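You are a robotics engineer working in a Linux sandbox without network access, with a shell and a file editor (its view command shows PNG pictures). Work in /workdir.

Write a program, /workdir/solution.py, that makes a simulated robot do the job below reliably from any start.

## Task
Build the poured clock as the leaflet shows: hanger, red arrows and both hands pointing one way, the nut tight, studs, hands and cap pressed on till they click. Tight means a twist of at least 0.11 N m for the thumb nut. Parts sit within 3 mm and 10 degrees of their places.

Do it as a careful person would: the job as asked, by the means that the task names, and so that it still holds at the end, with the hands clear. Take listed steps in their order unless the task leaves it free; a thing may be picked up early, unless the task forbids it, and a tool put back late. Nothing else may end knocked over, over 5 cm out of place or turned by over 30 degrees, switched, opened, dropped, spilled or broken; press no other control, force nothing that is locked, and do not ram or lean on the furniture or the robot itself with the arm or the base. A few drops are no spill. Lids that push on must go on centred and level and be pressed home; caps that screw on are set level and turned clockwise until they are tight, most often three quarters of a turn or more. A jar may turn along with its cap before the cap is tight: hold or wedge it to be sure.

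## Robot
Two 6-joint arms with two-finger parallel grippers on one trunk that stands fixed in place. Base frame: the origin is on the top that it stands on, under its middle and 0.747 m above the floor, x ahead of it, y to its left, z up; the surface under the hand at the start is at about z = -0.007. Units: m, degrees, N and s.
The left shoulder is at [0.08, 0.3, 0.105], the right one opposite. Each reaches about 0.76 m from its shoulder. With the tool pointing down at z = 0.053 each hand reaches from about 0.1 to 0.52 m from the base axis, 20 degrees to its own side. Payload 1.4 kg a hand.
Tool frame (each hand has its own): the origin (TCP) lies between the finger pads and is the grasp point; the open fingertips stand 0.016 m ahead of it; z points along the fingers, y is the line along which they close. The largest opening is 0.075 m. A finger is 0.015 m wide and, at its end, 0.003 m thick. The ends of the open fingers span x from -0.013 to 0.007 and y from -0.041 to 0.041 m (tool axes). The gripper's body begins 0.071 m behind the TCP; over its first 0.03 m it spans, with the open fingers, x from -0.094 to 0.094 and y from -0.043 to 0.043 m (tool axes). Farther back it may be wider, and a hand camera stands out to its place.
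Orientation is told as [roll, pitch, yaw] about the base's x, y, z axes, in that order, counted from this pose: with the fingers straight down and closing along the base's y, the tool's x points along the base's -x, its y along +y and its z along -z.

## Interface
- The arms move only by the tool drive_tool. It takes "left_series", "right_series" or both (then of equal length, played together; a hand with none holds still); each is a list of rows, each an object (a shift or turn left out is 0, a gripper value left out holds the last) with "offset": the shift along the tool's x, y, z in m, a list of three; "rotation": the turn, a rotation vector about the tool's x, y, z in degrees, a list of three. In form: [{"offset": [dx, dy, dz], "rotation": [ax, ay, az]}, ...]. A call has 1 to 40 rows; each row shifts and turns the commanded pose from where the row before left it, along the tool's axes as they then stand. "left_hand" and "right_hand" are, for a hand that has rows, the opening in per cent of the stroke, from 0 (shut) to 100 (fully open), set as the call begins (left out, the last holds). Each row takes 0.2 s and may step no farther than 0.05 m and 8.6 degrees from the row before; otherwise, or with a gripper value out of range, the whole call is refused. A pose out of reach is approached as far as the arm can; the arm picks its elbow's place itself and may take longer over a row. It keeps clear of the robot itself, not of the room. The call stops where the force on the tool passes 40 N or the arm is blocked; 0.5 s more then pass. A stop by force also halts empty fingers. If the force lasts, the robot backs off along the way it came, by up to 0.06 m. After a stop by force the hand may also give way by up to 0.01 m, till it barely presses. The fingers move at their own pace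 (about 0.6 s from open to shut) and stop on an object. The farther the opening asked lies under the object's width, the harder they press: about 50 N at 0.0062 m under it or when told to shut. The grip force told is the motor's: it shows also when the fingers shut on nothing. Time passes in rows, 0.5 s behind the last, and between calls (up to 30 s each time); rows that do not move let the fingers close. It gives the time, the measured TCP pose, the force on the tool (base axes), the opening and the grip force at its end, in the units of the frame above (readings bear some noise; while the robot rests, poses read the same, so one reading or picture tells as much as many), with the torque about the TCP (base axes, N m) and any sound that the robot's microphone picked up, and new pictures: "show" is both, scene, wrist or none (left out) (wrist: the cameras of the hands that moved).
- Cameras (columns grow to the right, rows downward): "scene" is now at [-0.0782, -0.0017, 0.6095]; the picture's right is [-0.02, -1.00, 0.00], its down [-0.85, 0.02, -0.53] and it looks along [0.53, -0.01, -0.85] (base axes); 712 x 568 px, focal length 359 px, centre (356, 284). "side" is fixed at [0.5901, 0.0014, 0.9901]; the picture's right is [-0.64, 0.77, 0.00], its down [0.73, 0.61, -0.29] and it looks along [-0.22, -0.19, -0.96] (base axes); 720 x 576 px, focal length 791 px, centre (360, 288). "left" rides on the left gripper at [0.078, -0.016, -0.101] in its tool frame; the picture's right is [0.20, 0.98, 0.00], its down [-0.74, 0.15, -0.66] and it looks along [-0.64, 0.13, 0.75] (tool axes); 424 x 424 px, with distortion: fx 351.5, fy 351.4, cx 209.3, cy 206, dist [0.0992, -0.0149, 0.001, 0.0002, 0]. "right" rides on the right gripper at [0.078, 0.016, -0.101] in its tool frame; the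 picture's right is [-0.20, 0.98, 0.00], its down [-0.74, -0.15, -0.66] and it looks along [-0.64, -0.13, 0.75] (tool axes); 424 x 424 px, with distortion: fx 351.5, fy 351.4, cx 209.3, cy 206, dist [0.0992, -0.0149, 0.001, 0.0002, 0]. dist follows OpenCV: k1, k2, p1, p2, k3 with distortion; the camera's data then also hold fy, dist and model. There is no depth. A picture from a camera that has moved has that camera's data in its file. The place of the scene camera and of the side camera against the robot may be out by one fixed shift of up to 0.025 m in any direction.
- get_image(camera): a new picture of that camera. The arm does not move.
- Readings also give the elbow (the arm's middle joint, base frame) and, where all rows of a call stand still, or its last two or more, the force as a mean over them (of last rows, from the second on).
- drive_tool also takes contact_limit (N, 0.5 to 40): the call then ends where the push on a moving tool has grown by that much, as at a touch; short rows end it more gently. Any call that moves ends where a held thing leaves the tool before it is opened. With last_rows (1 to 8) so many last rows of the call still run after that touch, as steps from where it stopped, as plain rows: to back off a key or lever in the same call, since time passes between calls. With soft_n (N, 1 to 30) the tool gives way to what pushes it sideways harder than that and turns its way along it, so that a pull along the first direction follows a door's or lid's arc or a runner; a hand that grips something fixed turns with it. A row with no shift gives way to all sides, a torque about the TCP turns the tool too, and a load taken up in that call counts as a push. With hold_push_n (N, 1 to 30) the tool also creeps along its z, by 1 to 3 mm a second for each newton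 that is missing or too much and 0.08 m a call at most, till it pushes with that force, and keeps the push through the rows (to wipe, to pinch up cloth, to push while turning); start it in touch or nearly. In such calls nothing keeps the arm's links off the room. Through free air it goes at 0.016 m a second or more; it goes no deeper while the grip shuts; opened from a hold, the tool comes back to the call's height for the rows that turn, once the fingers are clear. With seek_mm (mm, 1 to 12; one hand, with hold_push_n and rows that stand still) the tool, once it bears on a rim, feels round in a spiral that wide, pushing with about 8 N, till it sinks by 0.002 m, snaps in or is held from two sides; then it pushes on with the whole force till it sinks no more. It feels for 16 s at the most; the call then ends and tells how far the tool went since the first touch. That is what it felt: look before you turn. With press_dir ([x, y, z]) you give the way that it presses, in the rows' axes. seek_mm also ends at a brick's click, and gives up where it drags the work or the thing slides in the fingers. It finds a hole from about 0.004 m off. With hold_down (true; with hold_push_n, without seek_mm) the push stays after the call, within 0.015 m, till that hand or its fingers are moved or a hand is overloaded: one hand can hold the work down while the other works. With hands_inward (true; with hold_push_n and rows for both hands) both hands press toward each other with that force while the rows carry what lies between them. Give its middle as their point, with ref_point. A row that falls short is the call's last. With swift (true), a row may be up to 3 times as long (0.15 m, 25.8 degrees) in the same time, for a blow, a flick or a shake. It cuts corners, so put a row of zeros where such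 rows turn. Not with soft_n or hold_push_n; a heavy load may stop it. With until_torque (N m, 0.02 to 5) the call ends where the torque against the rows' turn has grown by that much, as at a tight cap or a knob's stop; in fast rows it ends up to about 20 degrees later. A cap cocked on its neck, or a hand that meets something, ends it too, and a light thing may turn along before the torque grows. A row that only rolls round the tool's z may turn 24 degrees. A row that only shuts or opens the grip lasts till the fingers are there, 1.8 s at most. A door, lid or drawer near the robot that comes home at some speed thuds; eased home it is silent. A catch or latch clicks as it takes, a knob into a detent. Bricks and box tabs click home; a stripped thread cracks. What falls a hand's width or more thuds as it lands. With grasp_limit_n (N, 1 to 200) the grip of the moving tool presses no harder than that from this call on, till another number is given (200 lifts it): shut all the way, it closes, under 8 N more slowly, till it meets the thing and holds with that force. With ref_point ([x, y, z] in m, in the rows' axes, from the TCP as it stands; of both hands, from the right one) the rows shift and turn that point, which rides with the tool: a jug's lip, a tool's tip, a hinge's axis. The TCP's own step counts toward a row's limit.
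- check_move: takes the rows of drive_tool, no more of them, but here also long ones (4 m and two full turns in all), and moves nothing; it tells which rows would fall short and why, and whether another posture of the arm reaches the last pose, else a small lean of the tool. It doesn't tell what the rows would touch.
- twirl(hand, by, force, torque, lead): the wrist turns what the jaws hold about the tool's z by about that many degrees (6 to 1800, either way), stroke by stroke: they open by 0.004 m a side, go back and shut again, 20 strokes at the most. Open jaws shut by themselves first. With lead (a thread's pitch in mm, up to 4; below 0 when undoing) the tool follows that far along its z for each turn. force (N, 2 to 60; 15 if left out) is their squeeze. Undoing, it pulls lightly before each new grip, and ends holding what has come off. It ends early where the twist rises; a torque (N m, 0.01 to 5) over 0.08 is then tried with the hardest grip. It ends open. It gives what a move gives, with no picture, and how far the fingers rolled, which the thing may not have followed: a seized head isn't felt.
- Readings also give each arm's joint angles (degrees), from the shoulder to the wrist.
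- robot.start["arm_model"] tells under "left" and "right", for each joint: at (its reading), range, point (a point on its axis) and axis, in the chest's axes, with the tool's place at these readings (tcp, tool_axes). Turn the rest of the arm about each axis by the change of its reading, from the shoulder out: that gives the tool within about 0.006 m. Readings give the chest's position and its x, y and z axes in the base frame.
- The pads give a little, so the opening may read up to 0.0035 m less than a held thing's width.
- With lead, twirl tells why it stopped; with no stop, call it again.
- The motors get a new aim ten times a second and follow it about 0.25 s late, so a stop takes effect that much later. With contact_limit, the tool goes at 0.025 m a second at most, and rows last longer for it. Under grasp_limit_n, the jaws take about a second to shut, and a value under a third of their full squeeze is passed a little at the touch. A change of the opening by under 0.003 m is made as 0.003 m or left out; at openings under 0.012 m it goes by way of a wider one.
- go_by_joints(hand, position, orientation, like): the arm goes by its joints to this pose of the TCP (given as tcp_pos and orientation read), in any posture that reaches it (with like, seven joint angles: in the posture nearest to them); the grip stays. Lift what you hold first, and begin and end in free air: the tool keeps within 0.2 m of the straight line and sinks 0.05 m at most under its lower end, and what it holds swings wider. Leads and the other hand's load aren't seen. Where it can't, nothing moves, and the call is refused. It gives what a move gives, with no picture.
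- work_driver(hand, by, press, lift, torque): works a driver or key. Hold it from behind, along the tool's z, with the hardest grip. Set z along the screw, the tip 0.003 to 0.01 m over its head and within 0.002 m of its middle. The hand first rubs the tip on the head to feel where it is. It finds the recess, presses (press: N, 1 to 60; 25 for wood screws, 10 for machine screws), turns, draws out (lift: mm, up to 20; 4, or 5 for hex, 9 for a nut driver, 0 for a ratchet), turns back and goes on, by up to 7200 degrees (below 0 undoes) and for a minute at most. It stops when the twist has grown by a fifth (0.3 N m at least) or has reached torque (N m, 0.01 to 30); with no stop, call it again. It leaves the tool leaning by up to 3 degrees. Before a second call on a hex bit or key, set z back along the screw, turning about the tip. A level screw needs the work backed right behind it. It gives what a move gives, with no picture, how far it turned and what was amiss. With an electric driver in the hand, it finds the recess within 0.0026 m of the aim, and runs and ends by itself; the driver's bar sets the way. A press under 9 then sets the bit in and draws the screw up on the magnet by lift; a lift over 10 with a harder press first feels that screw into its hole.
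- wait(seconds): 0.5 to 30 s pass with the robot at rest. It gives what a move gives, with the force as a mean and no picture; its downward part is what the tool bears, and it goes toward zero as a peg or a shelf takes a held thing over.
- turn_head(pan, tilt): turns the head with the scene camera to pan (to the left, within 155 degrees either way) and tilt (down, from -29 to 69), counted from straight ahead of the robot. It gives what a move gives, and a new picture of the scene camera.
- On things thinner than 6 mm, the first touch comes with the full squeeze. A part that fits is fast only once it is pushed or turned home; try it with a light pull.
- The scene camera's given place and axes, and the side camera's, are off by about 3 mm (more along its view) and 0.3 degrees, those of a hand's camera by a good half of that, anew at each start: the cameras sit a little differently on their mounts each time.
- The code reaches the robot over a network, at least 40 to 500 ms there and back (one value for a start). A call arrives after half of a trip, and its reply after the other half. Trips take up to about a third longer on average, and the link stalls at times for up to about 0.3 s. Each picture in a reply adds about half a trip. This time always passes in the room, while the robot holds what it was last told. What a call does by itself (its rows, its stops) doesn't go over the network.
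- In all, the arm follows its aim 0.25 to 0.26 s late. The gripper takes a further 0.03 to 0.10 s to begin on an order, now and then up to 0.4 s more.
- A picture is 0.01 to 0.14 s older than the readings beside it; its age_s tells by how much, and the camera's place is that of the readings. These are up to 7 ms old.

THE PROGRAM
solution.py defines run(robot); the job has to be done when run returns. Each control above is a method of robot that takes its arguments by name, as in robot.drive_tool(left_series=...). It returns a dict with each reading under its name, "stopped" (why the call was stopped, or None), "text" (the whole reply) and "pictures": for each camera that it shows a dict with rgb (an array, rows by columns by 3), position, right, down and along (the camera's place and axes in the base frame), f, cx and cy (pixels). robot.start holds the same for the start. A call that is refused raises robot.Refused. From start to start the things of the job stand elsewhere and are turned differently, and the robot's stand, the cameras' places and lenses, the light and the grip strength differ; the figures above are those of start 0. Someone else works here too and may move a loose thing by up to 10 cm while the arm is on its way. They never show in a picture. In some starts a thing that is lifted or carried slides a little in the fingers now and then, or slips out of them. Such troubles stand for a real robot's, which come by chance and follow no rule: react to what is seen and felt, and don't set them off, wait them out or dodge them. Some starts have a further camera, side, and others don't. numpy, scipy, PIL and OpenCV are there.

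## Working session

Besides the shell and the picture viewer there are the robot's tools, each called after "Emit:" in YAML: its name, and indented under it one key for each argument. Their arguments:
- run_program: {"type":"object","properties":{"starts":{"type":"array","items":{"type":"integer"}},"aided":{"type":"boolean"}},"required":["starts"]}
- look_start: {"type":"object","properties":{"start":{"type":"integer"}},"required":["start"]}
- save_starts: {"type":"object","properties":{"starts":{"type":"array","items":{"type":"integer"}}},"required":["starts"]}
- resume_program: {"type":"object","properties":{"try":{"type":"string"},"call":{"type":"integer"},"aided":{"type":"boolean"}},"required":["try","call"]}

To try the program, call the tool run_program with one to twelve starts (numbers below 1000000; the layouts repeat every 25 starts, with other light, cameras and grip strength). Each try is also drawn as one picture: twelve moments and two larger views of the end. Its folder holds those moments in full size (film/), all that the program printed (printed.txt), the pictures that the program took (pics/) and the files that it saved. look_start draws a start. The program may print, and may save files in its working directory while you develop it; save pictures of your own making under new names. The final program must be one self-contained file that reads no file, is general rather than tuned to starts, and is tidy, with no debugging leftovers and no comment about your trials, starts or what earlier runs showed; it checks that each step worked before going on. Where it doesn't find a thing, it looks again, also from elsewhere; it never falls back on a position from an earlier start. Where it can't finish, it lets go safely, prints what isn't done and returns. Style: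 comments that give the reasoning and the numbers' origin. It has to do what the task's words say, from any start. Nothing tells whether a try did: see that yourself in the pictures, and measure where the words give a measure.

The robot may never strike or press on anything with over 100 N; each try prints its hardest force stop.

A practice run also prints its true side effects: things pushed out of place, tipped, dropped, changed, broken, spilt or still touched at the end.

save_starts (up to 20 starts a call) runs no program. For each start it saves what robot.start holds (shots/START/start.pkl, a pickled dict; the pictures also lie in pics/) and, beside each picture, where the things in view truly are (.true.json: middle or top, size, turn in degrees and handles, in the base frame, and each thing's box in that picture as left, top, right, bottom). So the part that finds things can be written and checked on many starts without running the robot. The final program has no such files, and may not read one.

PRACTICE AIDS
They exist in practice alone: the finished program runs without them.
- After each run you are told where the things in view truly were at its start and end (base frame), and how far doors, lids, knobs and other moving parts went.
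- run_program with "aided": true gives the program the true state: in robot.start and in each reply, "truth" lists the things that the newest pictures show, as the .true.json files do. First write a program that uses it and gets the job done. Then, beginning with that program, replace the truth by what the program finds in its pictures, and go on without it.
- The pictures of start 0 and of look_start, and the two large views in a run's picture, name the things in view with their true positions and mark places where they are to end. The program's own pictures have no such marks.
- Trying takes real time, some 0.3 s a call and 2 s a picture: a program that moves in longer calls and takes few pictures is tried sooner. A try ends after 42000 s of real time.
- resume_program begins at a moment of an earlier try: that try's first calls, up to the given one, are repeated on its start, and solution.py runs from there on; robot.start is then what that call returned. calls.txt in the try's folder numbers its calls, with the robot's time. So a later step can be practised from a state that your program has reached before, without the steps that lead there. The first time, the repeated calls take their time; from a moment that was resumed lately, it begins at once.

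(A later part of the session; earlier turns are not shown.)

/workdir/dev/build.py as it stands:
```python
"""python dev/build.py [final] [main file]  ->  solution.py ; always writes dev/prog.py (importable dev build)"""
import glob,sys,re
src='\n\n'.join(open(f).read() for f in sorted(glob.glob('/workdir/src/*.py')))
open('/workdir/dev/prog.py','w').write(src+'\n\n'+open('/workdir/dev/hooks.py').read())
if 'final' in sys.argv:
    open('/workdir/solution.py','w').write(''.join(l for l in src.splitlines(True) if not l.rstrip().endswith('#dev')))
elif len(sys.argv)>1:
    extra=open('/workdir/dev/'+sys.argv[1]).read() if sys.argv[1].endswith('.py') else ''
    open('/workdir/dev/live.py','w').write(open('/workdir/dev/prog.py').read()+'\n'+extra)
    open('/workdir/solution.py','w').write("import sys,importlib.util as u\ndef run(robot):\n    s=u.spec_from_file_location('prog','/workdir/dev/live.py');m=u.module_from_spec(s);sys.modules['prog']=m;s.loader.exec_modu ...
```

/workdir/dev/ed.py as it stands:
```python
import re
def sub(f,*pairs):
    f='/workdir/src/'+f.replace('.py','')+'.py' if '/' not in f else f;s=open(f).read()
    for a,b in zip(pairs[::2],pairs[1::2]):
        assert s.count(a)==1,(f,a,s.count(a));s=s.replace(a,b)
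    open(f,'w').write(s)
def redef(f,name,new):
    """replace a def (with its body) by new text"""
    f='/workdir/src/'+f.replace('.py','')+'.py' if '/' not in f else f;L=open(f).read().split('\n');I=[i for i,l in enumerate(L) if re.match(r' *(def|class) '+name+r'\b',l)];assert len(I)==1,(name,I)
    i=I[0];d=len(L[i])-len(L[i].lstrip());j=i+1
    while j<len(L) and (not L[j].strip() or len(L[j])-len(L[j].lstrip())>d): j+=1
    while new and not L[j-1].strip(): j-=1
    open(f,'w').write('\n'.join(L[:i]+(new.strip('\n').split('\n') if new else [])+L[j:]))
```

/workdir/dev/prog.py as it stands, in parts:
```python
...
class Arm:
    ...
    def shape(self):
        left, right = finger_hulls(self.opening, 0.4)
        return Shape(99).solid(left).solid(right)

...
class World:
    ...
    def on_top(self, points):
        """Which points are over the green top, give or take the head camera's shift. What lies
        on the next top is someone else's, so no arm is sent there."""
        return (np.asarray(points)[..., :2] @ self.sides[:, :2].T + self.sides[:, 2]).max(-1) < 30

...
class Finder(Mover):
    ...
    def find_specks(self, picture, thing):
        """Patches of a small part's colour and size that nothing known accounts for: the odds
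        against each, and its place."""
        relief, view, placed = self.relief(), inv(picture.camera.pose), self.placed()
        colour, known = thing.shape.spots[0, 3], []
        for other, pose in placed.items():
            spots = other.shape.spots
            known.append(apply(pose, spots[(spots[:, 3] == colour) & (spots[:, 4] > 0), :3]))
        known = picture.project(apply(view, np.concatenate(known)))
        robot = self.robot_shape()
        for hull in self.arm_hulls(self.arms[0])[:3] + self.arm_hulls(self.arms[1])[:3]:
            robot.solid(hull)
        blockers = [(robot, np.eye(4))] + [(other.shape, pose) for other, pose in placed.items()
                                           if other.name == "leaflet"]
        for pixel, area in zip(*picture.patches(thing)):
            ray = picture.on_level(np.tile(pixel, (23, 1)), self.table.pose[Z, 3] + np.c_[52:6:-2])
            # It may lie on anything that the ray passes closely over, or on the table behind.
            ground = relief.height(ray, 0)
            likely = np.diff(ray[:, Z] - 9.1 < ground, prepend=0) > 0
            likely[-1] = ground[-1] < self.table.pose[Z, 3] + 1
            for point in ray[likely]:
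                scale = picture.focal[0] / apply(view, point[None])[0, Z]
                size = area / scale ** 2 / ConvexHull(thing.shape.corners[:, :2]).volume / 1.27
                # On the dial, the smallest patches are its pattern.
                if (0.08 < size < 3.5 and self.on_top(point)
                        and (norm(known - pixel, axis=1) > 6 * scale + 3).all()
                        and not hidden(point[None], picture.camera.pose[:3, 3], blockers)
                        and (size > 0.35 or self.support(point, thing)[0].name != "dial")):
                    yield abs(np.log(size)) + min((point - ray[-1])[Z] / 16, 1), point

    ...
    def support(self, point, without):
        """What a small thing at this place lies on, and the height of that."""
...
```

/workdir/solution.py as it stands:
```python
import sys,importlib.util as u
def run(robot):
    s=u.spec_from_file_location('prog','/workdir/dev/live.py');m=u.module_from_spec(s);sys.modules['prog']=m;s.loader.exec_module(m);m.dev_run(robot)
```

Emit:
run_program:
  starts: [148,146,135,138,137,125,126,127]
  aided: true

```text
start 148: the program ran to its end; ended at 57 s after 34 calls; force stops 0; side effects: none; picture: runs/087_start148/film.png
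truly, at the start (base frame, m): clock holder middle [0.204, 0.092, 0.009], turned 126.0 degrees; clock movement middle [0.215, -0.202, 0.021], turned -38.0 degrees; steel hanger middle [0.391, -0.296, 0.011], turned -92.0 degrees; rubber washer middle [0.252, -0.292, 0.012], turned 178.0 degrees; poured dial middle [0.408, 0.194, 0.03], turned -153.0 degrees; steel washer middle [0.251, -0.342, 0.011], turned 178.0 degrees; thumb nut middle [0.249, -0.392, 0.015], turned 178.0 degrees; hour stud middle [0.168, -0.283, -0.001], turned 148.0 degrees; hour stud middle [0.462, -0.376, -0.001], turned 91.0 degrees; hour stud middle [0.182, -0.407, -0.001], turned 6.0 degrees; hour stud middle [0.345, -0.486, -0.001], turned 125.0 degrees; hour hand middle [0.407, -0.362, 0.014], turned 88.0 degrees; minute hand middle [0.391, -0.411, 0.014], turned 88.0 degrees; red cap middle [0.302, -0.209, -0.001], turned 98.0 degrees; wooden puck middle [0.408, 0.194, 0.01], turned 167.0 degrees; parts board middle [0.335, -0.354, 0.005], turned -92.0 degrees
truly, at the end (base frame, m): clock holder middle [0.204, 0.092, 0.009], turned 126.0 degrees; clock movement middle [0.215, -0.202, 0.021], turned -38.0 degrees; steel hanger middle [0.391, -0.296, 0.011], turned -92.0 degrees; rubber washer middle [0.252, -0.292, 0.012], turned 178.0 degrees; poured dial middle [0.408, 0.194, 0.03], turned -153.0 degrees; steel washer middle [0.251, -0.342, 0.011], turned 178.0 degrees; thumb nut middle [0.249, -0.392, 0.015], turned 178.0 degrees; hour stud middle [0.168, -0.283, -0.001], turned 148.0 degrees; hour stud middle [0.462, -0.376, -0.001], turned 91.0 degrees; hour stud middle [0.182, -0.407, -0.001], turned 6.0 degrees; hour stud middle [0.345, -0.486, -0.001], turned 125.0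 degrees; hour hand middle [0.407, -0.362, 0.014], turned 88.0 degrees; minute hand middle [0.391, -0.411, 0.014], turned 88.0 degrees; red cap middle [0.302, -0.209, -0.001], turned 98.0 degrees; parts board middle [0.335, -0.354, 0.005], turned -92.0 degrees; wooden puck middle [0.408, 0.194, 0.01], turned 167.0 degrees
CRASH           ^^^^^^^^^^^^^^^^^^^^^^^^^^^^^^^^^^
AttributeError: 'Frame' object has no attribute 'name'

start 146: the program ran to its end; ended at 48 s after 29 calls; force stops 0; side effects: none; picture: runs/087_start146/film.png
truly, at the start (base frame, m): clock holder middle [0.363, -0.21, 0.016], turned 162.0 degrees; clock movement middle [0.511, -0.464, 0.028], turned 104.0 degrees; steel hanger middle [0.658, -0.275, 0.018], turned -45.0 degrees; rubber washer middle [0.56, -0.373, 0.019], turned -135.0 degrees; poured dial middle [0.303, -0.004, 0.037], turned -127.0 degrees; steel washer middle [0.596, -0.409, 0.018], turned -135.0 degrees; thumb nut middle [0.631, -0.444, 0.022], turned -135.0 degrees; hour stud middle [0.594, -0.47, 0.006], turned 138.0 degrees; hour stud middle [0.759, -0.265, 0.006], turned 14.0 degrees; hour stud middle [0.738, -0.421, 0.006], turned 105.0 degrees; hour stud middle [0.553, -0.185, 0.006], turned -7.0 degrees; hour hand middle [0.717, -0.308, 0.021], turned 135.0 degrees; minute hand middle [0.742, -0.353, 0.021], turned 135.0 degrees; red cap middle [0.489, -0.279, 0.006], turned -153.0 degrees
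truly, at the end (base frame, m): clock holder middle [0.363, -0.21, 0.016], turned 162.0 degrees; clock movement middle [0.511, -0.464, 0.028], turned 104.0 degrees; steel hanger middle [0.658, -0.275, 0.018], turned -45.0 degrees; rubber washer middle [0.56, -0.373, 0.019], turned -135.0 degrees; poured dial middle [0.303, -0.004, 0.037], turned -127.0 degrees; steel washer middle [0.596, -0.409, 0.018], turned -135.0 degrees; thumb nut middle [0.631, -0.444, 0.022], turned -135.0 degrees; hour stud middle [0.594, -0.47, 0.006], turned 138.0 degrees; hour stud middle [0.759, -0.265, 0.006], turned 14.0 degrees; hour stud middle [0.738, -0.421, 0.006], turned 105.0 degrees; hour stud middle [0.553, -0.185, 0.006], turned -7.0 degrees; hour hand middle [0.717, -0.308, 0.021], turned 135.0 degrees; minute hand middle [0.742, -0.353, 0.021], turned 135.0 degrees; red cap middle [0.489, -0.279, 0.006], turned -153.0 degrees; parts board middle [0.663, -0.355, 0.012], turned -45.0 degrees
CRASH           ^^^^^^^^^^^^^^^^^^^^^^^^^^^^^^^^^^
AttributeError: 'Frame' object has no attribute 'name'

start 135: the program ran to its end; ended at 50 s after 30 calls; force stops 0; side effects: none; picture: runs/087_start135/film.png
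truly, at the start (base frame, m): clock holder middle [0.389, 0.05, 0.01], turned 110.0 degrees; clock movement middle [0.268, 0.36, 0.022], turned -34.0 degrees; steel hanger middle [0.426, -0.151, 0.012], turned -92.0 degrees; rubber washer middle [0.287, -0.145, 0.013], turned 178.0 degrees; poured dial middle [0.429, 0.308, 0.031], turned -166.0 degrees; steel washer middle [0.285, -0.195, 0.012], turned 178.0 degrees; thumb nut middle [0.283, -0.245, 0.016], turned 178.0 degrees; hour stud middle [0.232, 0.001, 0.0], turned 13.0 degrees; hour stud middle [0.197, -0.217, 0.0], turned 71.0 degrees; hour stud middle [0.171, -0.117, 0.0], turned -118.0 degrees; hour stud middle [0.53, -0.179, 0.0], turned -22.0 degrees; hour hand middle [0.441, -0.217, 0.015], turned 88.0 degrees; minute hand middle [0.425, -0.266, 0.015], turned 88.0 degrees; wooden puck middle [0.429, 0.308, 0.011], turned 154.0 degrees; parts board middle [0.37, -0.209, 0.006], turned -92.0 degrees; leaflet middle [0.643, 0.11, 0.126], turned -93.0 degrees
truly, at the end (base frame, m): clock holder middle [0.389, 0.05, 0.01], turned 110.0 degrees; clock movement middle [0.268, 0.36, 0.022], turned -34.0 degrees; steel hanger middle [0.426, -0.151, 0.012], turned -92.0 degrees; rubber washer middle [0.287, -0.145, 0.013], turned 178.0 degrees; poured dial middle [0.429, 0.308, 0.031], turned -166.0 degrees; steel washer middle [0.285, -0.195, 0.012], turned 178.0 degrees; thumb nut middle [0.283, -0.245, 0.016], turned 178.0 degrees; hour stud middle [0.232, 0.001, 0.0], turned 13.0 degrees; hour stud middle [0.197, -0.217, 0.0], turned 71.0 degrees; hour stud middle [0.171, -0.117, 0.0], turned -118.0 degrees; hour hand middle [0.441, -0.217, 0.015], turned 88.0 degrees; minute hand middle [0.425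, -0.266, 0.015], turned 88.0 degrees; parts board middle [0.37, -0.209, 0.006], turned -92.0 degrees; wooden puck middle [0.429, 0.308, 0.011], turned 154.0 degrees; leaflet middle [0.643, 0.11, 0.126], turned -93.0 degrees
CRASH           ^^^^^^^^^^^^^^^^^^^^^^^^^^^^^^^^^^
AttributeError: 'Frame' object has no attribute 'name'

start 138: the program ran to its end; ended at 45 s after 28 calls; force stops 0; side effects: none; picture: runs/087_start138/film.png
truly, at the start (base frame, m): clock holder middle [0.43, -0.268, 0.016], turned 122.0 degrees; clock movement middle [0.299, -0.44, 0.028], turned -75.0 degrees; steel hanger middle [0.607, -0.345, 0.018], turned -48.0 degrees; rubber washer middle [0.504, -0.438, 0.019], turned -138.0 degrees; poured dial middle [0.344, -0.052, 0.037], turned -118.0 degrees; steel washer middle [0.537, -0.476, 0.018], turned -138.0 degrees; thumb nut middle [0.571, -0.513, 0.022], turned -138.0 degrees; hour stud middle [0.723, -0.303, 0.006], turned -138.0 degrees; hour stud middle [0.326, -0.341, 0.006], turned 130.0 degrees; hour stud middle [0.746, -0.323, 0.006], turned -153.0 degrees; hour stud middle [0.612, -0.521, 0.014], turned -148.0 degrees; hour hand middle [0.664, -0.382, 0.021], turned 132.0 degrees; minute hand middle [0.687, -0.429, 0.021], turned 132.0 degrees; red cap middle [0.296, -0.171, 0.006], turned -84.0 degrees; wooden puck middle [0.344, -0.052, 0.017], turned -158.0 degrees
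truly, at the end (base frame, m): clock holder middle [0.43, -0.268, 0.016], turned 122.0 degrees; clock movement middle [0.299, -0.44, 0.028], turned -75.0 degrees; steel hanger middle [0.607, -0.345, 0.018], turned -48.0 degrees; rubber washer middle [0.504, -0.438, 0.019], turned -138.0 degrees; poured dial middle [0.344, -0.052, 0.037], turned -118.0 degrees; steel washer middle [0.537, -0.476, 0.018], turned -138.0 degrees; thumb nut middle [0.571, -0.513, 0.022], turned -138.0 degrees; hour stud middle [0.723, -0.303, 0.006], turned -138.0 degrees; hour stud middle [0.326, -0.341, 0.006], turned 130.0 degrees; hour stud middle [0.746, -0.323, 0.006], turned -153.0 degrees; hour stud middle [0.612, -0.521, 0.014], turned -148.0 degrees; hour hand middle [0.664, -0.382, 0.021], turned 132.0 degrees; minute hand middle [0.687, -0.429, 0.021], turned 132.0 degrees; red cap middle [0.296, -0.171, 0.006], turned -84.0 degrees; parts board middle [0.607, -0.426, 0.012], turned -48.0 degrees; wooden puck middle [0.344, -0.052, 0.017], turned -158.0 degrees
CRASH           ^^^^^^^^^^^^^^^^^^^^^^^^^^^^^^^^^^
AttributeError: 'Frame' object has no attribute 'name'

start 137: the program ran to its end; ended at 50 s after 32 calls; force stops 0; side effects: none; picture: runs/087_start137/film.png
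truly, at the start (base frame, m): clock holder middle [0.392, 0.01, 0.011], turned 80.0 degrees; clock movement middle [0.306, 0.207, 0.023], turned 134.0 degrees; steel hanger middle [0.38, -0.167, 0.013], turned -87.0 degrees; rubber washer middle [0.241, -0.173, 0.014], turned -177.0 degrees; poured dial middle [0.478, 0.298, 0.032], turned -124.0 degrees; steel washer middle [0.244, -0.223, 0.014], turned -177.0 degrees; thumb nut middle [0.246, -0.273, 0.017], turned -177.0 degrees; hour stud middle [0.351, -0.196, 0.009], turned -175.0 degrees; hour stud middle [0.243, -0.317, 0.01], turned 98.0 degrees; hour stud middle [0.49, -0.165, 0.002], turned -145.0 degrees; hour stud middle [0.159, -0.157, 0.002], turned 54.0 degrees; hour hand middle [0.401, -0.231, 0.016], turned 93.0 degrees; minute hand middle [0.389, -0.281, 0.016], turned 93.0 degrees; red cap middle [0.179, 0.087, 0.001], turned 135.0 degrees; wooden puck middle [0.478, 0.298, 0.012], turned -164.0 degrees; parts board middle [0.329, -0.229, 0.007], turned -87.0 degrees
truly, at the end (base frame, m): clock holder middle [0.392, 0.01, 0.011], turned 80.0 degrees; clock movement middle [0.306, 0.207, 0.023], turned 134.0 degrees; steel hanger middle [0.38, -0.167, 0.013], turned -87.0 degrees; rubber washer middle [0.241, -0.173, 0.014], turned -177.0 degrees; poured dial middle [0.478, 0.298, 0.032], turned -124.0 degrees; steel washer middle [0.244, -0.223, 0.014], turned -177.0 degrees; thumb nut middle [0.246, -0.273, 0.017], turned -177.0 degrees; hour stud middle [0.351, -0.196, 0.009], turned -175.0 degrees; hour stud middle [0.243, -0.317, 0.01], turned 98.0 degrees; hour stud middle [0.159, -0.157, 0.002], turned 54.0 degrees; hour hand middle [0.401, -0.231, 0.016], turned 93.0 degrees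; minute hand middle [0.389, -0.281, 0.016], turned 93.0 degrees; red cap middle [0.179, 0.087, 0.001], turned 135.0 degrees; wooden puck middle [0.478, 0.298, 0.012], turned -164.0 degrees; parts board middle [0.329, -0.229, 0.007], turned -87.0 degrees; leaflet middle [0.645, -0.058, 0.127], turned -102.0 degrees
CRASH           ^^^^^^^^^^^^^^^^^^^^^^^^^^^^^^^^^^
AttributeError: 'Frame' object has no attribute 'name'

start 125: the program ran to its end; ended at 51 s after 36 calls; force stops 0; side effects: none; picture: runs/087_start125/film.png
truly, at the start (base frame, m): clock holder middle [0.36, 0.098, 0.009], turned -98.0 degrees; clock movement middle [0.175, -0.009, 0.021], turned -98.0 degrees; steel hanger middle [0.406, -0.138, 0.011], turned -93.0 degrees; rubber washer middle [0.267, -0.131, 0.012], turned 177.0 degrees; poured dial middle [0.202, 0.164, 0.03], turned -161.0 degrees; steel washer middle [0.265, -0.181, 0.011], turned 177.0 degrees; thumb nut middle [0.262, -0.231, 0.014], turned 177.0 degrees; hour stud middle [0.316, -0.324, -0.001], turned 94.0 degrees; hour stud middle [0.165, -0.204, -0.001], turned 123.0 degrees; hour stud middle [0.253, -0.27, 0.007], turned -32.0 degrees; hour stud middle [0.25, -0.055, -0.001], turned -7.0 degrees; hour hand middle [0.42, -0.204, 0.014], turned 87.0 degrees; minute hand middle [0.404, -0.253, 0.014], turned 87.0 degrees; red cap middle [0.179, 0.06, -0.002], turned -178.0 degrees; parts board middle [0.349, -0.195, 0.005], turned -93.0 degrees; leaflet middle [0.584, 0.01, 0.125], turned -88.0 degrees
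truly, at the end (base frame, m): clock holder middle [0.36, 0.098, 0.009], turned -98.0 degrees; clock movement middle [0.175, -0.009, 0.021], turned -98.0 degrees; steel hanger middle [0.406, -0.138, 0.011], turned -93.0 degrees; rubber washer middle [0.267, -0.131, 0.012], turned 177.0 degrees; poured dial middle [0.202, 0.164, 0.03], turned -161.0 degrees; steel washer middle [0.265, -0.181, 0.011], turned 177.0 degrees; thumb nut middle [0.262, -0.231, 0.014], turned 177.0 degrees; hour stud middle [0.316, -0.324, -0.001], turned 94.0 degrees; hour stud middle [0.165, -0.204, -0.001], turned 123.0 degrees; hour stud middle [0.253, -0.27, 0.007], turned -32.0 degrees; hour stud middle [0.25, -0.055, -0.001], turned -7.0 degrees; hour hand middle [0.42, -0.204, 0.014], turned 87.0 degrees; minute hand middle [0.404, -0.253, 0.014], turned 87.0 degrees; red cap middle [0.179, 0.06, -0.002], turned -178.0 degrees; wooden puck middle [0.202, 0.164, 0.01], turned 159.0 degrees; parts board middle [0.349, -0.195, 0.005], turned -93.0 degrees
CRASH           ^^^^^^^^^^^^^^^^^^^^^^^^^^^^^^^^^^
AttributeError: 'Frame' object has no attribute 'name'

start 126: the program ran to its end; ended at 57 s after 34 calls; force stops 0; side effects: none; picture: runs/087_start126/film.png
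truly, at the start (base frame, m): clock holder middle [0.33, 0.126, 0.01], turned -28.0 degrees; clock movement middle [0.136, 0.09, 0.022], turned 42.0 degrees; steel hanger middle [0.27, -0.088, 0.012], turned -80.0 degrees; rubber washer middle [0.133, -0.111, 0.013], turned -170.0 degrees; poured dial middle [0.252, 0.389, 0.031], turned -116.0 degrees; steel washer middle [0.142, -0.161, 0.012], turned -170.0 degrees; thumb nut middle [0.15, -0.21, 0.016], turned -170.0 degrees; hour stud middle [0.448, -0.043, 0.0], turned 27.0 degrees; hour stud middle [0.345, -0.11, 0.0], turned -81.0 degrees; hour stud middle [0.153, 0.012, 0.0], turned -6.0 degrees; hour stud middle [0.233, -0.287, 0.0], turned -136.0 degrees; hour hand middle [0.299, -0.149, 0.015], turned 100.0 degrees; minute hand middle [0.293, -0.201, 0.015], turned 100.0 degrees; red cap middle [0.135, 0.195, 0.0], turned 170.0 degrees; leaflet middle [0.568, 0.141, 0.126], turned -84.0 degrees; parts board middle [0.227, -0.156, 0.006], turned -80.0 degrees
truly, at the end (base frame, m): clock holder middle [0.33, 0.126, 0.01], turned -28.0 degrees; clock movement middle [0.136, 0.09, 0.022], turned 42.0 degrees; steel hanger middle [0.27, -0.088, 0.012], turned -80.0 degrees; rubber washer middle [0.133, -0.111, 0.013], turned -170.0 degrees; poured dial middle [0.252, 0.389, 0.031], turned -116.0 degrees; steel washer middle [0.142, -0.161, 0.012], turned -170.0 degrees; thumb nut middle [0.15, -0.21, 0.016], turned -170.0 degrees; hour stud middle [0.448, -0.043, 0.0], turned 27.0 degrees; hour stud middle [0.345, -0.11, 0.0], turned -81.0 degrees; hour stud middle [0.153, 0.012, 0.0], turned -6.0 degrees; hour stud middle [0.233, -0.287, 0.0], turned -136.0 degrees; hour hand middle [0.299, -0.149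, 0.015], turned 100.0 degrees; minute hand middle [0.293, -0.201, 0.015], turned 100.0 degrees; red cap middle [0.135, 0.195, 0.0], turned 170.0 degrees; parts board middle [0.227, -0.156, 0.006], turned -80.0 degrees; wooden puck middle [0.252, 0.389, 0.011], turned -156.0 degrees
CRASH           ^^^^^^^^^^^^^^^^^^^^^^^^^^^^^^^^^^
AttributeError: 'Frame' object has no attribute 'name'

start 127: the program ran to its end; ended at 52 s after 31 calls; force stops 0; side effects: none; picture: runs/087_start127/film.png
truly, at the start (base frame, m): clock holder middle [0.427, 0.157, 0.01], turned -171.0 degrees; clock movement middle [0.168, 0.162, 0.022], turned -47.0 degrees; steel hanger middle [0.454, -0.034, 0.012], turned -79.0 degrees; rubber washer middle [0.318, -0.06, 0.013], turned -169.0 degrees; poured dial middle [0.372, 0.362, 0.031], turned -127.0 degrees; steel washer middle [0.327, -0.109, 0.012], turned -169.0 degrees; thumb nut middle [0.337, -0.159, 0.015], turned -169.0 degrees; hour stud middle [0.164, 0.044, 0.0], turned 60.0 degrees; hour stud middle [0.278, 0.028, 0.0], turned -88.0 degrees; hour stud middle [0.563, -0.126, 0.0], turned 179.0 degrees; hour stud middle [0.423, 0.029, 0.0], turned 87.0 degrees; hour hand middle [0.484, -0.095, 0.015], turned 101.0 degrees; minute hand middle [0.48, -0.146, 0.015], turned 101.0 degrees; red cap middle [0.282, 0.157, -0.001], turned -28.0 degrees; wooden puck middle [0.372, 0.362, 0.011], turned -167.0 degrees; parts board middle [0.413, -0.103, 0.006], turned -79.0 degrees
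truly, at the end (base frame, m): clock holder middle [0.427, 0.157, 0.01], turned -171.0 degrees; clock movement middle [0.168, 0.162, 0.022], turned -47.0 degrees; steel hanger middle [0.454, -0.034, 0.012], turned -79.0 degrees; rubber washer middle [0.318, -0.06, 0.013], turned -169.0 degrees; poured dial middle [0.372, 0.362, 0.031], turned -127.0 degrees; steel washer middle [0.327, -0.109, 0.012], turned -169.0 degrees; thumb nut middle [0.337, -0.159, 0.015], turned -169.0 degrees; hour stud middle [0.164, 0.044, 0.0], turned 60.0 degrees; hour stud middle [0.278, 0.028, 0.0], turned -88.0 degrees; hour stud middle [0.563, -0.126, 0.0], turned 179.0 degrees; hour stud middle [0.423, 0.029, 0.0], turned 87.0 degrees; hour hand middle [0.484, -0.095, 0.015], turned 101.0 degrees; minute hand middle [0.48, -0.146, 0.015], turned 101.0 degrees; red cap middle [0.282, 0.157, -0.001], turned -28.0 degrees; parts board middle [0.413, -0.103, 0.006], turned -79.0 degrees; wooden puck middle [0.372, 0.362, 0.011], turned -167.0 degrees
CRASH           ^^^^^^^^^^^^^^^^^^^^^^^^^^^^^^^^^^
AttributeError: 'Frame' object has no attribute 'name'
```

```bash
cd /workdir/dev && ./E <<'X'
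from ed import *
sub('h_search',
'''                # On the dial, the smallest patches are its pattern.
                if (0.08 < size < 3.5 and self.on_top(point)
''','''                # On the dial, the smallest patches are its pattern.
                if (0.08 < size < 3.5 and self.on_top(point)
''',
'''self.support(point, thing)[0].name != "dial")):''','''self.support(point, thing)[0] is not dial)):''',
'''        colour, known = thing.shape.spots[0, 3], []
''','''        colour, known, dial = thing.shape.spots[0, 3], [], self.kit["dial"]
''')
X
rm -rf /workdir/runs/087_*/ov /workdir/runs/087_*/ck /workdir/runs/087_*/pics; diff -r ../src_bak17 ../src | grep '^>' | wc -l; python build.py final && python lint.py; python build.py run
```

```text
107
unused globals ['_', 'run']
unused methods []
attrs never read []
unknown attrs ['copy']
2733 lines; >100: []
```

Emit:
run_program:
  starts: [148]
  aided: true

```text
start 148: the program ran to its end; ended at 1087 s after 726 calls; force stops 0; side effects: none; picture: runs/088_start148/film.png
truly, at the start (base frame, m): clock holder middle [0.204, 0.092, 0.009], turned 126.0 degrees; clock movement middle [0.215, -0.202, 0.021], turned -38.0 degrees; steel hanger middle [0.391, -0.296, 0.011], turned -92.0 degrees; rubber washer middle [0.252, -0.292, 0.012], turned 178.0 degrees; poured dial middle [0.408, 0.194, 0.03], turned -153.0 degrees; steel washer middle [0.251, -0.342, 0.011], turned 178.0 degrees; thumb nut middle [0.249, -0.392, 0.015], turned 178.0 degrees; hour stud middle [0.168, -0.283, -0.001], turned 148.0 degrees; hour stud middle [0.462, -0.376, -0.001], turned 91.0 degrees; hour stud middle [0.182, -0.407, -0.001], turned 6.0 degrees; hour stud middle [0.345, -0.486, -0.001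], turned 125.0 degrees; hour hand middle [0.407, -0.362, 0.014], turned 88.0 degrees; minute hand middle [0.391, -0.411, 0.014], turned 88.0 degrees; red cap middle [0.302, -0.209, -0.001], turned 98.0 degrees; wooden puck middle [0.408, 0.194, 0.01], turned 167.0 degrees; parts board middle [0.335, -0.354, 0.005], turned -92.0 degrees
truly, at the end (base frame, m): clock holder middle [0.204, 0.092, 0.009], turned 126.0 degrees; clock movement middle [0.214, 0.099, 0.033], turned 126.0 degrees; steel hanger middle [0.196, 0.085, 0.022], turned 128.0 degrees; rubber washer middle [0.215, 0.099, 0.024], turned -105.0 degrees; poured dial middle [0.215, 0.099, 0.028], turned 127.0 degrees; thumb nut middle [0.214, 0.099, 0.036], turned -99.0 degrees; hour stud middle [0.263, 0.135, 0.033], turned 135.0 degrees; hour stud middle [0.251, 0.051, 0.033], turned 158.0 degrees; hour stud middle [0.167, 0.063, 0.033], turned 144.0 degrees; hour stud middle [0.179, 0.147, 0.033], turned -67.0 degrees; hour hand middle [0.201, 0.089, 0.047], turned 126.0 degrees; minute hand middle [0.19, 0.081, 0.053], turned 126.0 degrees; red cap middle [0.214, 0.099, 0.063], turned 34.0 degrees; parts board middle [0.335, -0.354, 0.005], turned -92.0 degrees; wooden puck middle [0.408, 0.194, 0.01], turned 167.0 degrees
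The clock is built.
```

Emit:
run_program:
  starts: [146,135,138,137,125,126,127,128,129,130]
  aided: true

```text
start 146: the program ran to its end; ended at 1162 s after 703 calls; force stops 0; side effects: none; picture: runs/089_start146/film.png
truly, at the start (base frame, m): clock holder middle [0.363, -0.21, 0.016], turned 162.0 degrees; clock movement middle [0.511, -0.464, 0.028], turned 104.0 degrees; steel hanger middle [0.658, -0.275, 0.018], turned -45.0 degrees; rubber washer middle [0.56, -0.373, 0.019], turned -135.0 degrees; poured dial middle [0.303, -0.004, 0.037], turned -127.0 degrees; steel washer middle [0.596, -0.409, 0.018], turned -135.0 degrees; thumb nut middle [0.631, -0.444, 0.022], turned -135.0 degrees; hour stud middle [0.594, -0.47, 0.006], turned 138.0 degrees; hour stud middle [0.759, -0.265, 0.006], turned 14.0 degrees; hour stud middle [0.738, -0.421, 0.006], turned 105.0 degrees; hour stud middle [0.553, -0.185, 0.006], turned -7.0 degrees; hour hand middle [0.717, -0.308, 0.021], turned 135.0 degrees; minute hand middle [0.742, -0.353, 0.021], turned 135.0 degrees; red cap middle [0.489, -0.279, 0.006], turned -153.0 degrees
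truly, at the end (base frame, m): clock holder middle [0.363, -0.21, 0.016], turned 162.0 degrees; clock movement middle [0.366, -0.198, 0.04], turned 162.0 degrees; steel hanger middle [0.359, -0.22, 0.029], turned 162.0 degrees; rubber washer middle [0.366, -0.198, 0.031], turned -112.0 degrees; poured dial middle [0.366, -0.197, 0.035], turned 161.0 degrees; steel washer middle [0.366, -0.198, 0.038], turned -96.0 degrees; thumb nut middle [0.366, -0.198, 0.043], turned -108.0 degrees; hour stud middle [0.423, -0.217, 0.04], turned 129.0 degrees; hour stud middle [0.31, -0.178, 0.04], turned 158.0 degrees; hour stud middle [0.386, -0.141, 0.04], turned -88.0 degrees; hour stud middle [0.347, -0.254, 0.04], turned -16.0 degrees; hour hand middle [0.361, -0.213, 0.054], turned 160.0 degrees; minute hand middle [0.359, -0.227, 0.06], turned 166.0 degrees; red cap middle [0.366, -0.198, 0.07], turned -122.0 degrees
The clock is built.

start 135: the program ran to its end; ended at 1120 s after 626 calls; force stops 0; side effects: none; picture: runs/089_start135/film.png
truly, at the start (base frame, m): clock holder middle [0.389, 0.05, 0.01], turned 110.0 degrees; clock movement middle [0.268, 0.36, 0.022], turned -34.0 degrees; steel hanger middle [0.426, -0.151, 0.012], turned -92.0 degrees; rubber washer middle [0.287, -0.145, 0.013], turned 178.0 degrees; poured dial middle [0.429, 0.308, 0.031], turned -166.0 degrees; steel washer middle [0.285, -0.195, 0.012], turned 178.0 degrees; thumb nut middle [0.283, -0.245, 0.016], turned 178.0 degrees; hour stud middle [0.232, 0.001, 0.0], turned 13.0 degrees; hour stud middle [0.197, -0.217, 0.0], turned 71.0 degrees; hour stud middle [0.171, -0.117, 0.0], turned -118.0 degrees; hour stud middle [0.53, -0.179, 0.0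], turned -22.0 degrees; hour hand middle [0.441, -0.217, 0.015], turned 88.0 degrees; minute hand middle [0.425, -0.266, 0.015], turned 88.0 degrees; wooden puck middle [0.429, 0.308, 0.011], turned 154.0 degrees; parts board middle [0.37, -0.209, 0.006], turned -92.0 degrees; leaflet middle [0.643, 0.11, 0.126], turned -93.0 degrees
truly, at the end (base frame, m): clock holder middle [0.389, 0.05, 0.01], turned 110.0 degrees; clock movement middle [0.401, 0.054, 0.034], turned 110.0 degrees; steel hanger middle [0.38, 0.045, 0.023], turned 113.0 degrees; rubber washer middle [0.402, 0.053, 0.025], turned -172.0 degrees; poured dial middle [0.402, 0.054, 0.029], turned 111.0 degrees; steel washer middle [0.402, 0.054, 0.032], turned -159.0 degrees; thumb nut middle [0.401, 0.054, 0.037], turned -171.0 degrees; hour stud middle [0.38, 0.11, 0.034], turned 45.0 degrees; hour stud middle [0.345, 0.033, 0.034], turned -178.0 degrees; hour stud middle [0.458, 0.075, 0.034], turned -67.0 degrees; hour stud middle [0.423, -0.002, 0.034], turned 9.0 degrees; hour hand middle [0.386, 0.048, 0.048], turned 111.0 degrees; minute hand middle [0.373, 0.044, 0.054], turned 110.0 degrees; red cap middle [0.401, 0.054, 0.064], turned -177.0 degrees; parts board middle [0.37, -0.209, 0.006], turned -92.0 degrees; wooden puck middle [0.429, 0.308, 0.011], turned 154.0 degrees
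The clock is built.

start 138: the program ran to its end; ended at 1089 s after 711 calls; force stops 0; side effects: none; picture: runs/089_start138/film.png
truly, at the start (base frame, m): clock holder middle [0.43, -0.268, 0.016], turned 122.0 degrees; clock movement middle [0.299, -0.44, 0.028], turned -75.0 degrees; steel hanger middle [0.607, -0.345, 0.018], turned -48.0 degrees; rubber washer middle [0.504, -0.438, 0.019], turned -138.0 degrees; poured dial middle [0.344, -0.052, 0.037], turned -118.0 degrees; steel washer middle [0.537, -0.476, 0.018], turned -138.0 degrees; thumb nut middle [0.571, -0.513, 0.022], turned -138.0 degrees; hour stud middle [0.723, -0.303, 0.006], turned -138.0 degrees; hour stud middle [0.326, -0.341, 0.006], turned 130.0 degrees; hour stud middle [0.746, -0.323, 0.006], turned -153.0 degrees; hour stud middle [0.612, -0.521, 0.014], turned -148.0 degrees; hour hand middle [0.664, -0.382, 0.021], turned 132.0 degrees; minute hand middle [0.687, -0.429, 0.021], turned 132.0 degrees; red cap middle [0.296, -0.171, 0.006], turned -84.0 degrees; wooden puck middle [0.344, -0.052, 0.017], turned -158.0 degrees
truly, at the end (base frame, m): clock holder middle [0.43, -0.268, 0.016], turned 122.0 degrees; clock movement middle [0.441, -0.262, 0.04], turned 121.0 degrees; steel hanger middle [0.419, -0.272, 0.029], turned 117.0 degrees; rubber washer middle [0.441, -0.262, 0.031], turned -118.0 degrees; poured dial middle [0.44, -0.262, 0.035], turned 118.0 degrees; steel washer middle [0.44, -0.262, 0.038], turned -119.0 degrees; thumb nut middle [0.441, -0.262, 0.043], turned -122.0 degrees; hour stud middle [0.412, -0.209, 0.04], turned -130.0 degrees; hour stud middle [0.387, -0.29, 0.04], turned 136.0 degrees; hour stud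 middle [0.469, -0.315, 0.04], turned -93.0 degrees; hour stud middle [0.493, -0.233, 0.04], turned -130.0 degrees; hour hand middle [0.427, -0.27, 0.054], turned 121.0 degrees; minute hand middle [0.414, -0.277, 0.06], turned 119.0 degrees; red cap middle [0.441, -0.262, 0.07], turned -102.0 degrees
The clock is built.

start 137: the program ran to its end; ended at 1228 s after 794 calls; force stops 0; side effects: none; picture: runs/089_start137/film.png
truly, at the start (base frame, m): clock holder middle [0.392, 0.01, 0.011], turned 80.0 degrees; clock movement middle [0.306, 0.207, 0.023], turned 134.0 degrees; steel hanger middle [0.38, -0.167, 0.013], turned -87.0 degrees; rubber washer middle [0.241, -0.173, 0.014], turned -177.0 degrees; poured dial middle [0.478, 0.298, 0.032], turned -124.0 degrees; steel washer middle [0.244, -0.223, 0.014], turned -177.0 degrees; thumb nut middle [0.246, -0.273, 0.017], turned -177.0 degrees; hour stud middle [0.351, -0.196, 0.009], turned -175.0 degrees; hour stud middle [0.243, -0.317, 0.01], turned 98.0 degrees; hour stud middle [0.49, -0.165, 0.002], turned -145.0 degrees; hour stud middle [0.159, -0.157, 0.002], turned 54.0 degrees; hour hand middle [0.401, -0.231, 0.016], turned 93.0 degrees; minute hand middle [0.389, -0.281, 0.016], turned 93.0 degrees; red cap middle [0.179, 0.087, 0.001], turned 135.0 degrees; wooden puck middle [0.478, 0.298, 0.012], turned -164.0 degrees; parts board middle [0.329, -0.229, 0.007], turned -87.0 degrees
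truly, at the end (base frame, m): clock holder middle [0.392, 0.01, 0.011], turned 80.0 degrees; clock movement middle [0.404, 0.007, 0.035], turned 80.0 degrees; steel hanger middle [0.381, 0.01, 0.024], turned 80.0 degrees; rubber washer middle [0.405, 0.007, 0.026], turned -164.0 degrees; poured dial middle [0.404, 0.007, 0.03], turned 83.0 degrees; steel washer middle [0.404, 0.007, 0.034], turned -140.0 degrees; thumb nut middle [0.404, 0.007, 0.038], turned -116.0 degrees; hour stud middle [0.412, 0.067, 0.035], turned -62.0 degrees; hour stud middle [0.464, 0.0, 0.035], turned 171.0 degrees; hour stud middle [0.345, 0.014, 0.035], turned -151.0 degrees; hour stud middle [0.397, -0.052, 0.035], turned 47.0 degrees; hour hand middle [0.388, 0.009, 0.049], turned 81.0 degrees; minute hand middle [0.374, 0.012, 0.055], turned 81.0 degrees; red cap middle [0.404, 0.007, 0.065], turned 54.0 degrees; parts board middle [0.329, -0.229, 0.007], turned -87.0 degrees; wooden puck middle [0.477, 0.298, 0.012], turned -164.0 degrees
The clock is built.

start 125: the program ran to its end; ended at 994 s after 705 calls; force stops 0; side effects: none; picture: runs/089_start125/film.png
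truly, at the start (base frame, m): clock holder middle [0.36, 0.098, 0.009], turned -98.0 degrees; clock movement middle [0.175, -0.009, 0.021], turned -98.0 degrees; steel hanger middle [0.406, -0.138, 0.011], turned -93.0 degrees; rubber washer middle [0.267, -0.131, 0.012], turned 177.0 degrees; poured dial middle [0.202, 0.164, 0.03], turned -161.0 degrees; steel washer middle [0.265, -0.181, 0.011], turned 177.0 degrees; thumb nut middle [0.262, -0.231, 0.014], turned 177.0 degrees; hour stud middle [0.316, -0.324, -0.001], turned 94.0 degrees; hour stud middle [0.165, -0.204, -0.001], turned 123.0 degrees; hour stud middle [0.253, -0.27, 0.007], turned -32.0 degrees; hour stud middle [0.25, -0.055, -0.001], turned -7.0 degrees; hour hand middle [0.42, -0.204, 0.014], turned 87.0 degrees; minute hand middle [0.404, -0.253, 0.014], turned 87.0 degrees; red cap middle [0.179, 0.06, -0.002], turned -178.0 degrees; parts board middle [0.349, -0.195, 0.005], turned -93.0 degrees; leaflet middle [0.584, 0.01, 0.125], turned -88.0 degrees
truly, at the end (base frame, m): clock holder middle [0.36, 0.098, 0.009], turned -98.0 degrees; clock movement middle [0.348, 0.099, 0.033], turned -98.0 degrees; steel hanger middle [0.372, 0.095, 0.022], turned -102.0 degrees; rubber washer middle [0.349, 0.1, 0.024], turned -139.0 degrees; poured dial middle [0.348, 0.1, 0.028], turned -97.0 degrees; steel washer middle [0.349, 0.1, 0.031], turned -149.0 degrees; thumb nut middle [0.348, 0.099, 0.036], turned -163.0 degrees; hour stud middle [0.341, 0.04, 0.033], turned 148.0 degrees; hour stud middle [0.356, 0.159, 0.033], turned 176.0 degrees; hour stud middle [0.408, 0.092, 0.033], turned 30.0 degrees; hour stud middle [0.289, 0.107, 0.033], turned 7.0 degrees; hour hand middle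 [0.365, 0.097, 0.046], turned -98.0 degrees; minute hand middle [0.378, 0.096, 0.053], turned -97.0 degrees; red cap middle [0.348, 0.099, 0.062], turned -146.0 degrees; parts board middle [0.349, -0.195, 0.005], turned -93.0 degrees; wooden puck middle [0.203, 0.165, 0.01], turned 159.0 degrees
The clock is built.

start 126: the program ran to its end; ended at 1403 s after 893 calls; force stops 0; side effects: none; picture: runs/089_start126/film.png
truly, at the start (base frame, m): clock holder middle [0.33, 0.126, 0.01], turned -28.0 degrees; clock movement middle [0.136, 0.09, 0.022], turned 42.0 degrees; steel hanger middle [0.27, -0.088, 0.012], turned -80.0 degrees; rubber washer middle [0.133, -0.111, 0.013], turned -170.0 degrees; poured dial middle [0.252, 0.389, 0.031], turned -116.0 degrees; steel washer middle [0.142, -0.161, 0.012], turned -170.0 degrees; thumb nut middle [0.15, -0.21, 0.016], turned -170.0 degrees; hour stud middle [0.448, -0.043, 0.0], turned 27.0 degrees; hour stud middle [0.345, -0.11, 0.0], turned -81.0 degrees; hour stud middle [0.153, 0.012, 0.0], turned -6.0 degrees; hour stud middle [0.233, -0.287, 0.0], turned -136.0 degrees; hour hand middle [0.299, -0.149, 0.015], turned 100.0 degrees; minute hand middle [0.293, -0.201, 0.015], turned 100.0 degrees; red cap middle [0.135, 0.195, 0.0], turned 170.0 degrees; leaflet middle [0.568, 0.141, 0.126], turned -84.0 degrees; parts board middle [0.227, -0.156, 0.006], turned -80.0 degrees
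truly, at the end (base frame, m): clock holder middle [0.33, 0.126, 0.01], turned -28.0 degrees; clock movement middle [0.325, 0.115, 0.034], turned -28.0 degrees; steel hanger middle [0.335, 0.136, 0.023], turned -27.0 degrees; rubber washer middle [0.325, 0.114, 0.025], turned -167.0 degrees; poured dial middle [0.325, 0.115, 0.029], turned -28.0 degrees; steel washer middle [0.325, 0.114, 0.032], turned -104.0 degrees; thumb nut middle [0.325, 0.115, 0.037], turned -18.0 degrees; hour stud middle [0.296, 0.062, 0.034], turned 10.0 degrees; hour stud middle [0.353, 0.167, 0.034], turned -86.0 degrees; hour stud middle [0.272, 0.143, 0.034], turned 46.0 degrees; hour stud middle [0.378, 0.086, 0.034], turned -139.0 degrees; hour hand middle [0.332, 0.129, 0.048], turned -29.0 degrees; minute hand middle [0.339, 0.141, 0.054], turned -29.0 degrees; red cap middle [0.325, 0.115, 0.064], turned 162.0 degrees; wooden puck middle [0.252, 0.388, 0.011], turned -156.0 degrees; parts board middle [0.227, -0.156, 0.006], turned -80.0 degrees
The clock is built.

start 127: the program ran to its end; ended at 1435 s after 840 calls; force stops 0; side effects: none; picture: runs/089_start127/film.png
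truly, at the start (base frame, m): clock holder middle [0.427, 0.157, 0.01], turned -171.0 degrees; clock movement middle [0.168, 0.162, 0.022], turned -47.0 degrees; steel hanger middle [0.454, -0.034, 0.012], turned -79.0 degrees; rubber washer middle [0.318, -0.06, 0.013], turned -169.0 degrees; poured dial middle [0.372, 0.362, 0.031], turned -127.0 degrees; steel washer middle [0.327, -0.109, 0.012], turned -169.0 degrees; thumb nut middle [0.337, -0.159, 0.015], turned -169.0 degrees; hour stud middle [0.164, 0.044, 0.0], turned 60.0 degrees; hour stud middle [0.278, 0.028, 0.0], turned -88.0 degrees; hour stud middle [0.563, -0.126, 0.0], turned 179.0 degrees; hour stud middle [0.423, 0.029, 0.0], turned 87.0 degrees; hour hand middle [0.484, -0.095, 0.015], turned 101.0 degrees; minute hand middle [0.48, -0.146, 0.015], turned 101.0 degrees; red cap middle [0.282, 0.157, -0.001], turned -28.0 degrees; wooden puck middle [0.372, 0.362, 0.011], turned -167.0 degrees; parts board middle [0.413, -0.103, 0.006], turned -79.0 degrees
truly, at the end (base frame, m): clock holder middle [0.427, 0.157, 0.01], turned -171.0 degrees; clock movement middle [0.424, 0.17, 0.034], turned -171.0 degrees; steel hanger middle [0.431, 0.146, 0.023], turned -166.0 degrees; rubber washer middle [0.425, 0.17, 0.025], turned -131.0 degrees; poured dial middle [0.425, 0.17, 0.029], turned -167.0 degrees; steel washer middle [0.425, 0.17, 0.032], turned -135.0 degrees; thumb nut middle [0.424, 0.17, 0.037], turned -141.0 degrees; hour stud middle [0.366, 0.156, 0.034], turned 104.0 degrees; hour stud middle [0.412, 0.228, 0.034], turned -55.0 degrees; hour stud middle [0.483, 0.183, 0.034], turned -166.0 degrees; hour stud middle [0.438, 0.111, 0.034], turned 101.0 degrees; hour hand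 middle [0.427, 0.154, 0.047], turned -171.0 degrees; minute hand middle [0.428, 0.14, 0.054], turned -172.0 degrees; red cap middle [0.424, 0.17, 0.063], turned -19.0 degrees; wooden puck middle [0.372, 0.362, 0.011], turned -167.0 degrees; parts board middle [0.413, -0.103, 0.006], turned -79.0 degrees
the holder is not seen where it should be
the holder is not seen where it should be
the hour hand does not go into its place
The clock is built.

start 128: the program ran to its end; ended at 1311 s after 692 calls; force stops 0; side effects: none; picture: runs/089_start128/film.png
truly, at the start (base frame, m): clock holder middle [0.32, -0.21, 0.011], turned -42.0 degrees; clock movement middle [0.096, -0.11, 0.023], turned 154.0 degrees; steel hanger middle [0.549, -0.205, 0.013], turned -52.0 degrees; rubber washer middle [0.44, -0.291, 0.014], turned -142.0 degrees; poured dial middle [0.206, -0.007, 0.032], turned -69.0 degrees; steel washer middle [0.471, -0.331, 0.013], turned -142.0 degrees; thumb nut middle [0.502, -0.37, 0.016], turned -142.0 degrees; hour stud middle [0.58, -0.136, 0.001], turned -84.0 degrees; hour stud middle [0.484, -0.109, 0.001], turned 158.0 degrees; hour stud middle [0.677, -0.195, 0.001], turned 171.0 degrees; hour stud middle [0.481, -0.435, 0.001], turned 32.0 degrees; hour hand middle [0.603, -0.246, 0.016], turned 128.0 degrees; minute hand middle [0.623, -0.293, 0.016], turned 128.0 degrees; parts board middle [0.544, -0.286, 0.007], turned -52.0 degrees; leaflet middle [0.553, 0.095, 0.127], turned -38.0 degrees
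truly, at the end (base frame, m): clock holder middle [0.32, -0.21, 0.011], turned -42.0 degrees; clock movement middle [0.312, -0.22, 0.035], turned -42.0 degrees; steel hanger middle [0.328, -0.202, 0.024], turned -40.0 degrees; rubber washer middle [0.312, -0.219, 0.026], turned -128.0 degrees; poured dial middle [0.311, -0.219, 0.03], turned -43.0 degrees; steel washer middle [0.311, -0.219, 0.033], turned -128.0 degrees; thumb nut middle [0.312, -0.22, 0.038], turned -111.0 degrees; hour stud middle [0.353, -0.175, 0.035], turned -87.0 degrees; hour stud middle [0.355, -0.26, 0.035], turned 146.0 degrees; hour stud middle [0.27, -0.263, 0.035], turned 23.0 degrees; hour stud middle [0.268, -0.178, 0.035], turned 49.0 degrees; hour hand middle [0.323, -0.207, 0.048], turned -41.0 degrees; minute hand middle [0.327, -0.193, 0.055], turned -30.0 degrees; red cap middle [0.312, -0.22, 0.064], turned -84.0 degrees
the fingers did not close on the stud
The clock is built.

start 129: the program ran to its end; ended at 1102 s after 722 calls; force stops 0; side effects: none; picture: runs/089_start129/film.png
truly, at the start (base frame, m): clock holder middle [0.547, -0.199, 0.01], turned -141.0 degrees; clock movement middle [0.417, -0.461, 0.022], turned -109.0 degrees; steel hanger middle [0.633, -0.351, 0.012], turned -44.0 degrees; rubber washer middle [0.537, -0.452, 0.013], turned -134.0 degrees; poured dial middle [0.293, -0.057, 0.031], turned -72.0 degrees; steel washer middle [0.573, -0.486, 0.012], turned -134.0 degrees; thumb nut middle [0.609, -0.521, 0.015], turned -134.0 degrees; hour stud middle [0.738, -0.337, 0.0], turned 80.0 degrees; hour stud middle [0.49, -0.368, 0.0], turned -20.0 degrees; hour stud middle [0.675, -0.299, 0.0], turned -28.0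 degrees; hour stud middle [0.509, -0.529, 0.0], turned 18.0 degrees; hour hand middle [0.693, -0.383, 0.015], turned 136.0 degrees; minute hand middle [0.719, -0.428, 0.015], turned 136.0 degrees; red cap middle [0.226, -0.342, -0.001], turned -151.0 degrees; wooden puck middle [0.293, -0.057, 0.011], turned -112.0 degrees; leaflet middle [0.661, 0.003, 0.126], turned -52.0 degrees
truly, at the end (base frame, m): clock holder middle [0.547, -0.199, 0.01], turned -141.0 degrees; clock movement middle [0.539, -0.19, 0.034], turned -141.0 degrees; steel hanger middle [0.554, -0.208, 0.023], turned -141.0 degrees; rubber washer middle [0.539, -0.189, 0.025], turned -109.0 degrees; poured dial middle [0.539, -0.189, 0.029], turned -139.0 degrees; steel washer middle [0.539, -0.189, 0.032], turned -105.0 degrees; thumb nut middle [0.539, -0.19, 0.037], turned -116.0 degrees; hour stud middle [0.494, -0.229, 0.034], turned 117.0 degrees; hour stud middle [0.5, -0.144, 0.034], turned 11.0 degrees; hour stud middle [0.578, -0.235, 0.034], turned -37.0 degrees; hour stud middle [0.585, -0.15, 0.034], turned 69.0 degrees; hour hand middle [0.552, -0.2, 0.047], turned -130.0 degrees; minute hand middle [0.559, -0.212, 0.054], turned -139.0 degrees; red cap middle [0.539, -0.19, 0.063], turned -102.0 degrees
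the movement is not seen where it should be
The clock is built.

start 130: the program ran to its end; ended at 1267 s after 661 calls; force stops 0; side effects: none; picture: runs/089_start130/film.png
truly, at the start (base frame, m): clock holder middle [0.343, 0.05, 0.012], turned 71.0 degrees; clock movement middle [0.141, 0.056, 0.024], turned -71.0 degrees; steel hanger middle [0.37, -0.14, 0.014], turned -80.0 degrees; rubber washer middle [0.233, -0.164, 0.015], turned -170.0 degrees; poured dial middle [0.355, 0.321, 0.033], turned -172.0 degrees; steel washer middle [0.242, -0.213, 0.014], turned -170.0 degrees; thumb nut middle [0.251, -0.263, 0.017], turned -170.0 degrees; hour stud middle [0.333, -0.221, 0.009], turned -79.0 degrees; hour stud middle [0.119, 0.138, 0.002], turned 83.0 degrees; hour stud middle [0.114, -0.037, 0.002], turned -140.0 degrees; hour stud middle [0.132, -0.107, 0.002], turned -28.0 degrees; hour hand middle [0.399, -0.201, 0.016], turned 100.0 degrees; minute hand middle [0.394, -0.252, 0.016], turned 100.0 degrees; red cap middle [0.061, -0.057, 0.001], turned 136.0 degrees; wooden puck middle [0.355, 0.321, 0.013], turned 148.0 degrees; parts board middle [0.328, -0.208, 0.008], turned -80.0 degrees
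truly, at the end (base frame, m): clock holder middle [0.343, 0.05, 0.012], turned 71.0 degrees; clock movement middle [0.355, 0.046, 0.036], turned 71.0 degrees; steel hanger middle [0.333, 0.056, 0.025], turned 67.0 degrees; rubber washer middle [0.355, 0.046, 0.027], turned -165.0 degrees; poured dial middle [0.355, 0.047, 0.031], turned 68.0 degrees; steel washer middle [0.355, 0.046, 0.034], turned -148.0 degrees; thumb nut middle [0.355, 0.046, 0.039], turned -126.0 degrees; hour stud middle [0.411, 0.024, 0.036], turned 162.0 degrees; hour stud middle [0.378, 0.102, 0.036], turned 101.0 degrees; hour stud middle [0.3, 0.07, 0.036], turned -103.0 degrees; hour stud middle [0.333, -0.009, 0.036], turned -50.0 degrees; hour hand middle [0.34, 0.051, 0.049], turned 72.0 degrees; minute hand middle [0.327, 0.056, 0.056], turned 72.0 degrees; red cap middle [0.355, 0.046, 0.065], turned 107.0 degrees; wooden puck middle [0.354, 0.321, 0.013], turned 148.0 degrees; parts board middle [0.328, -0.208, 0.008], turned -80.0 degrees
The clock is built.
```

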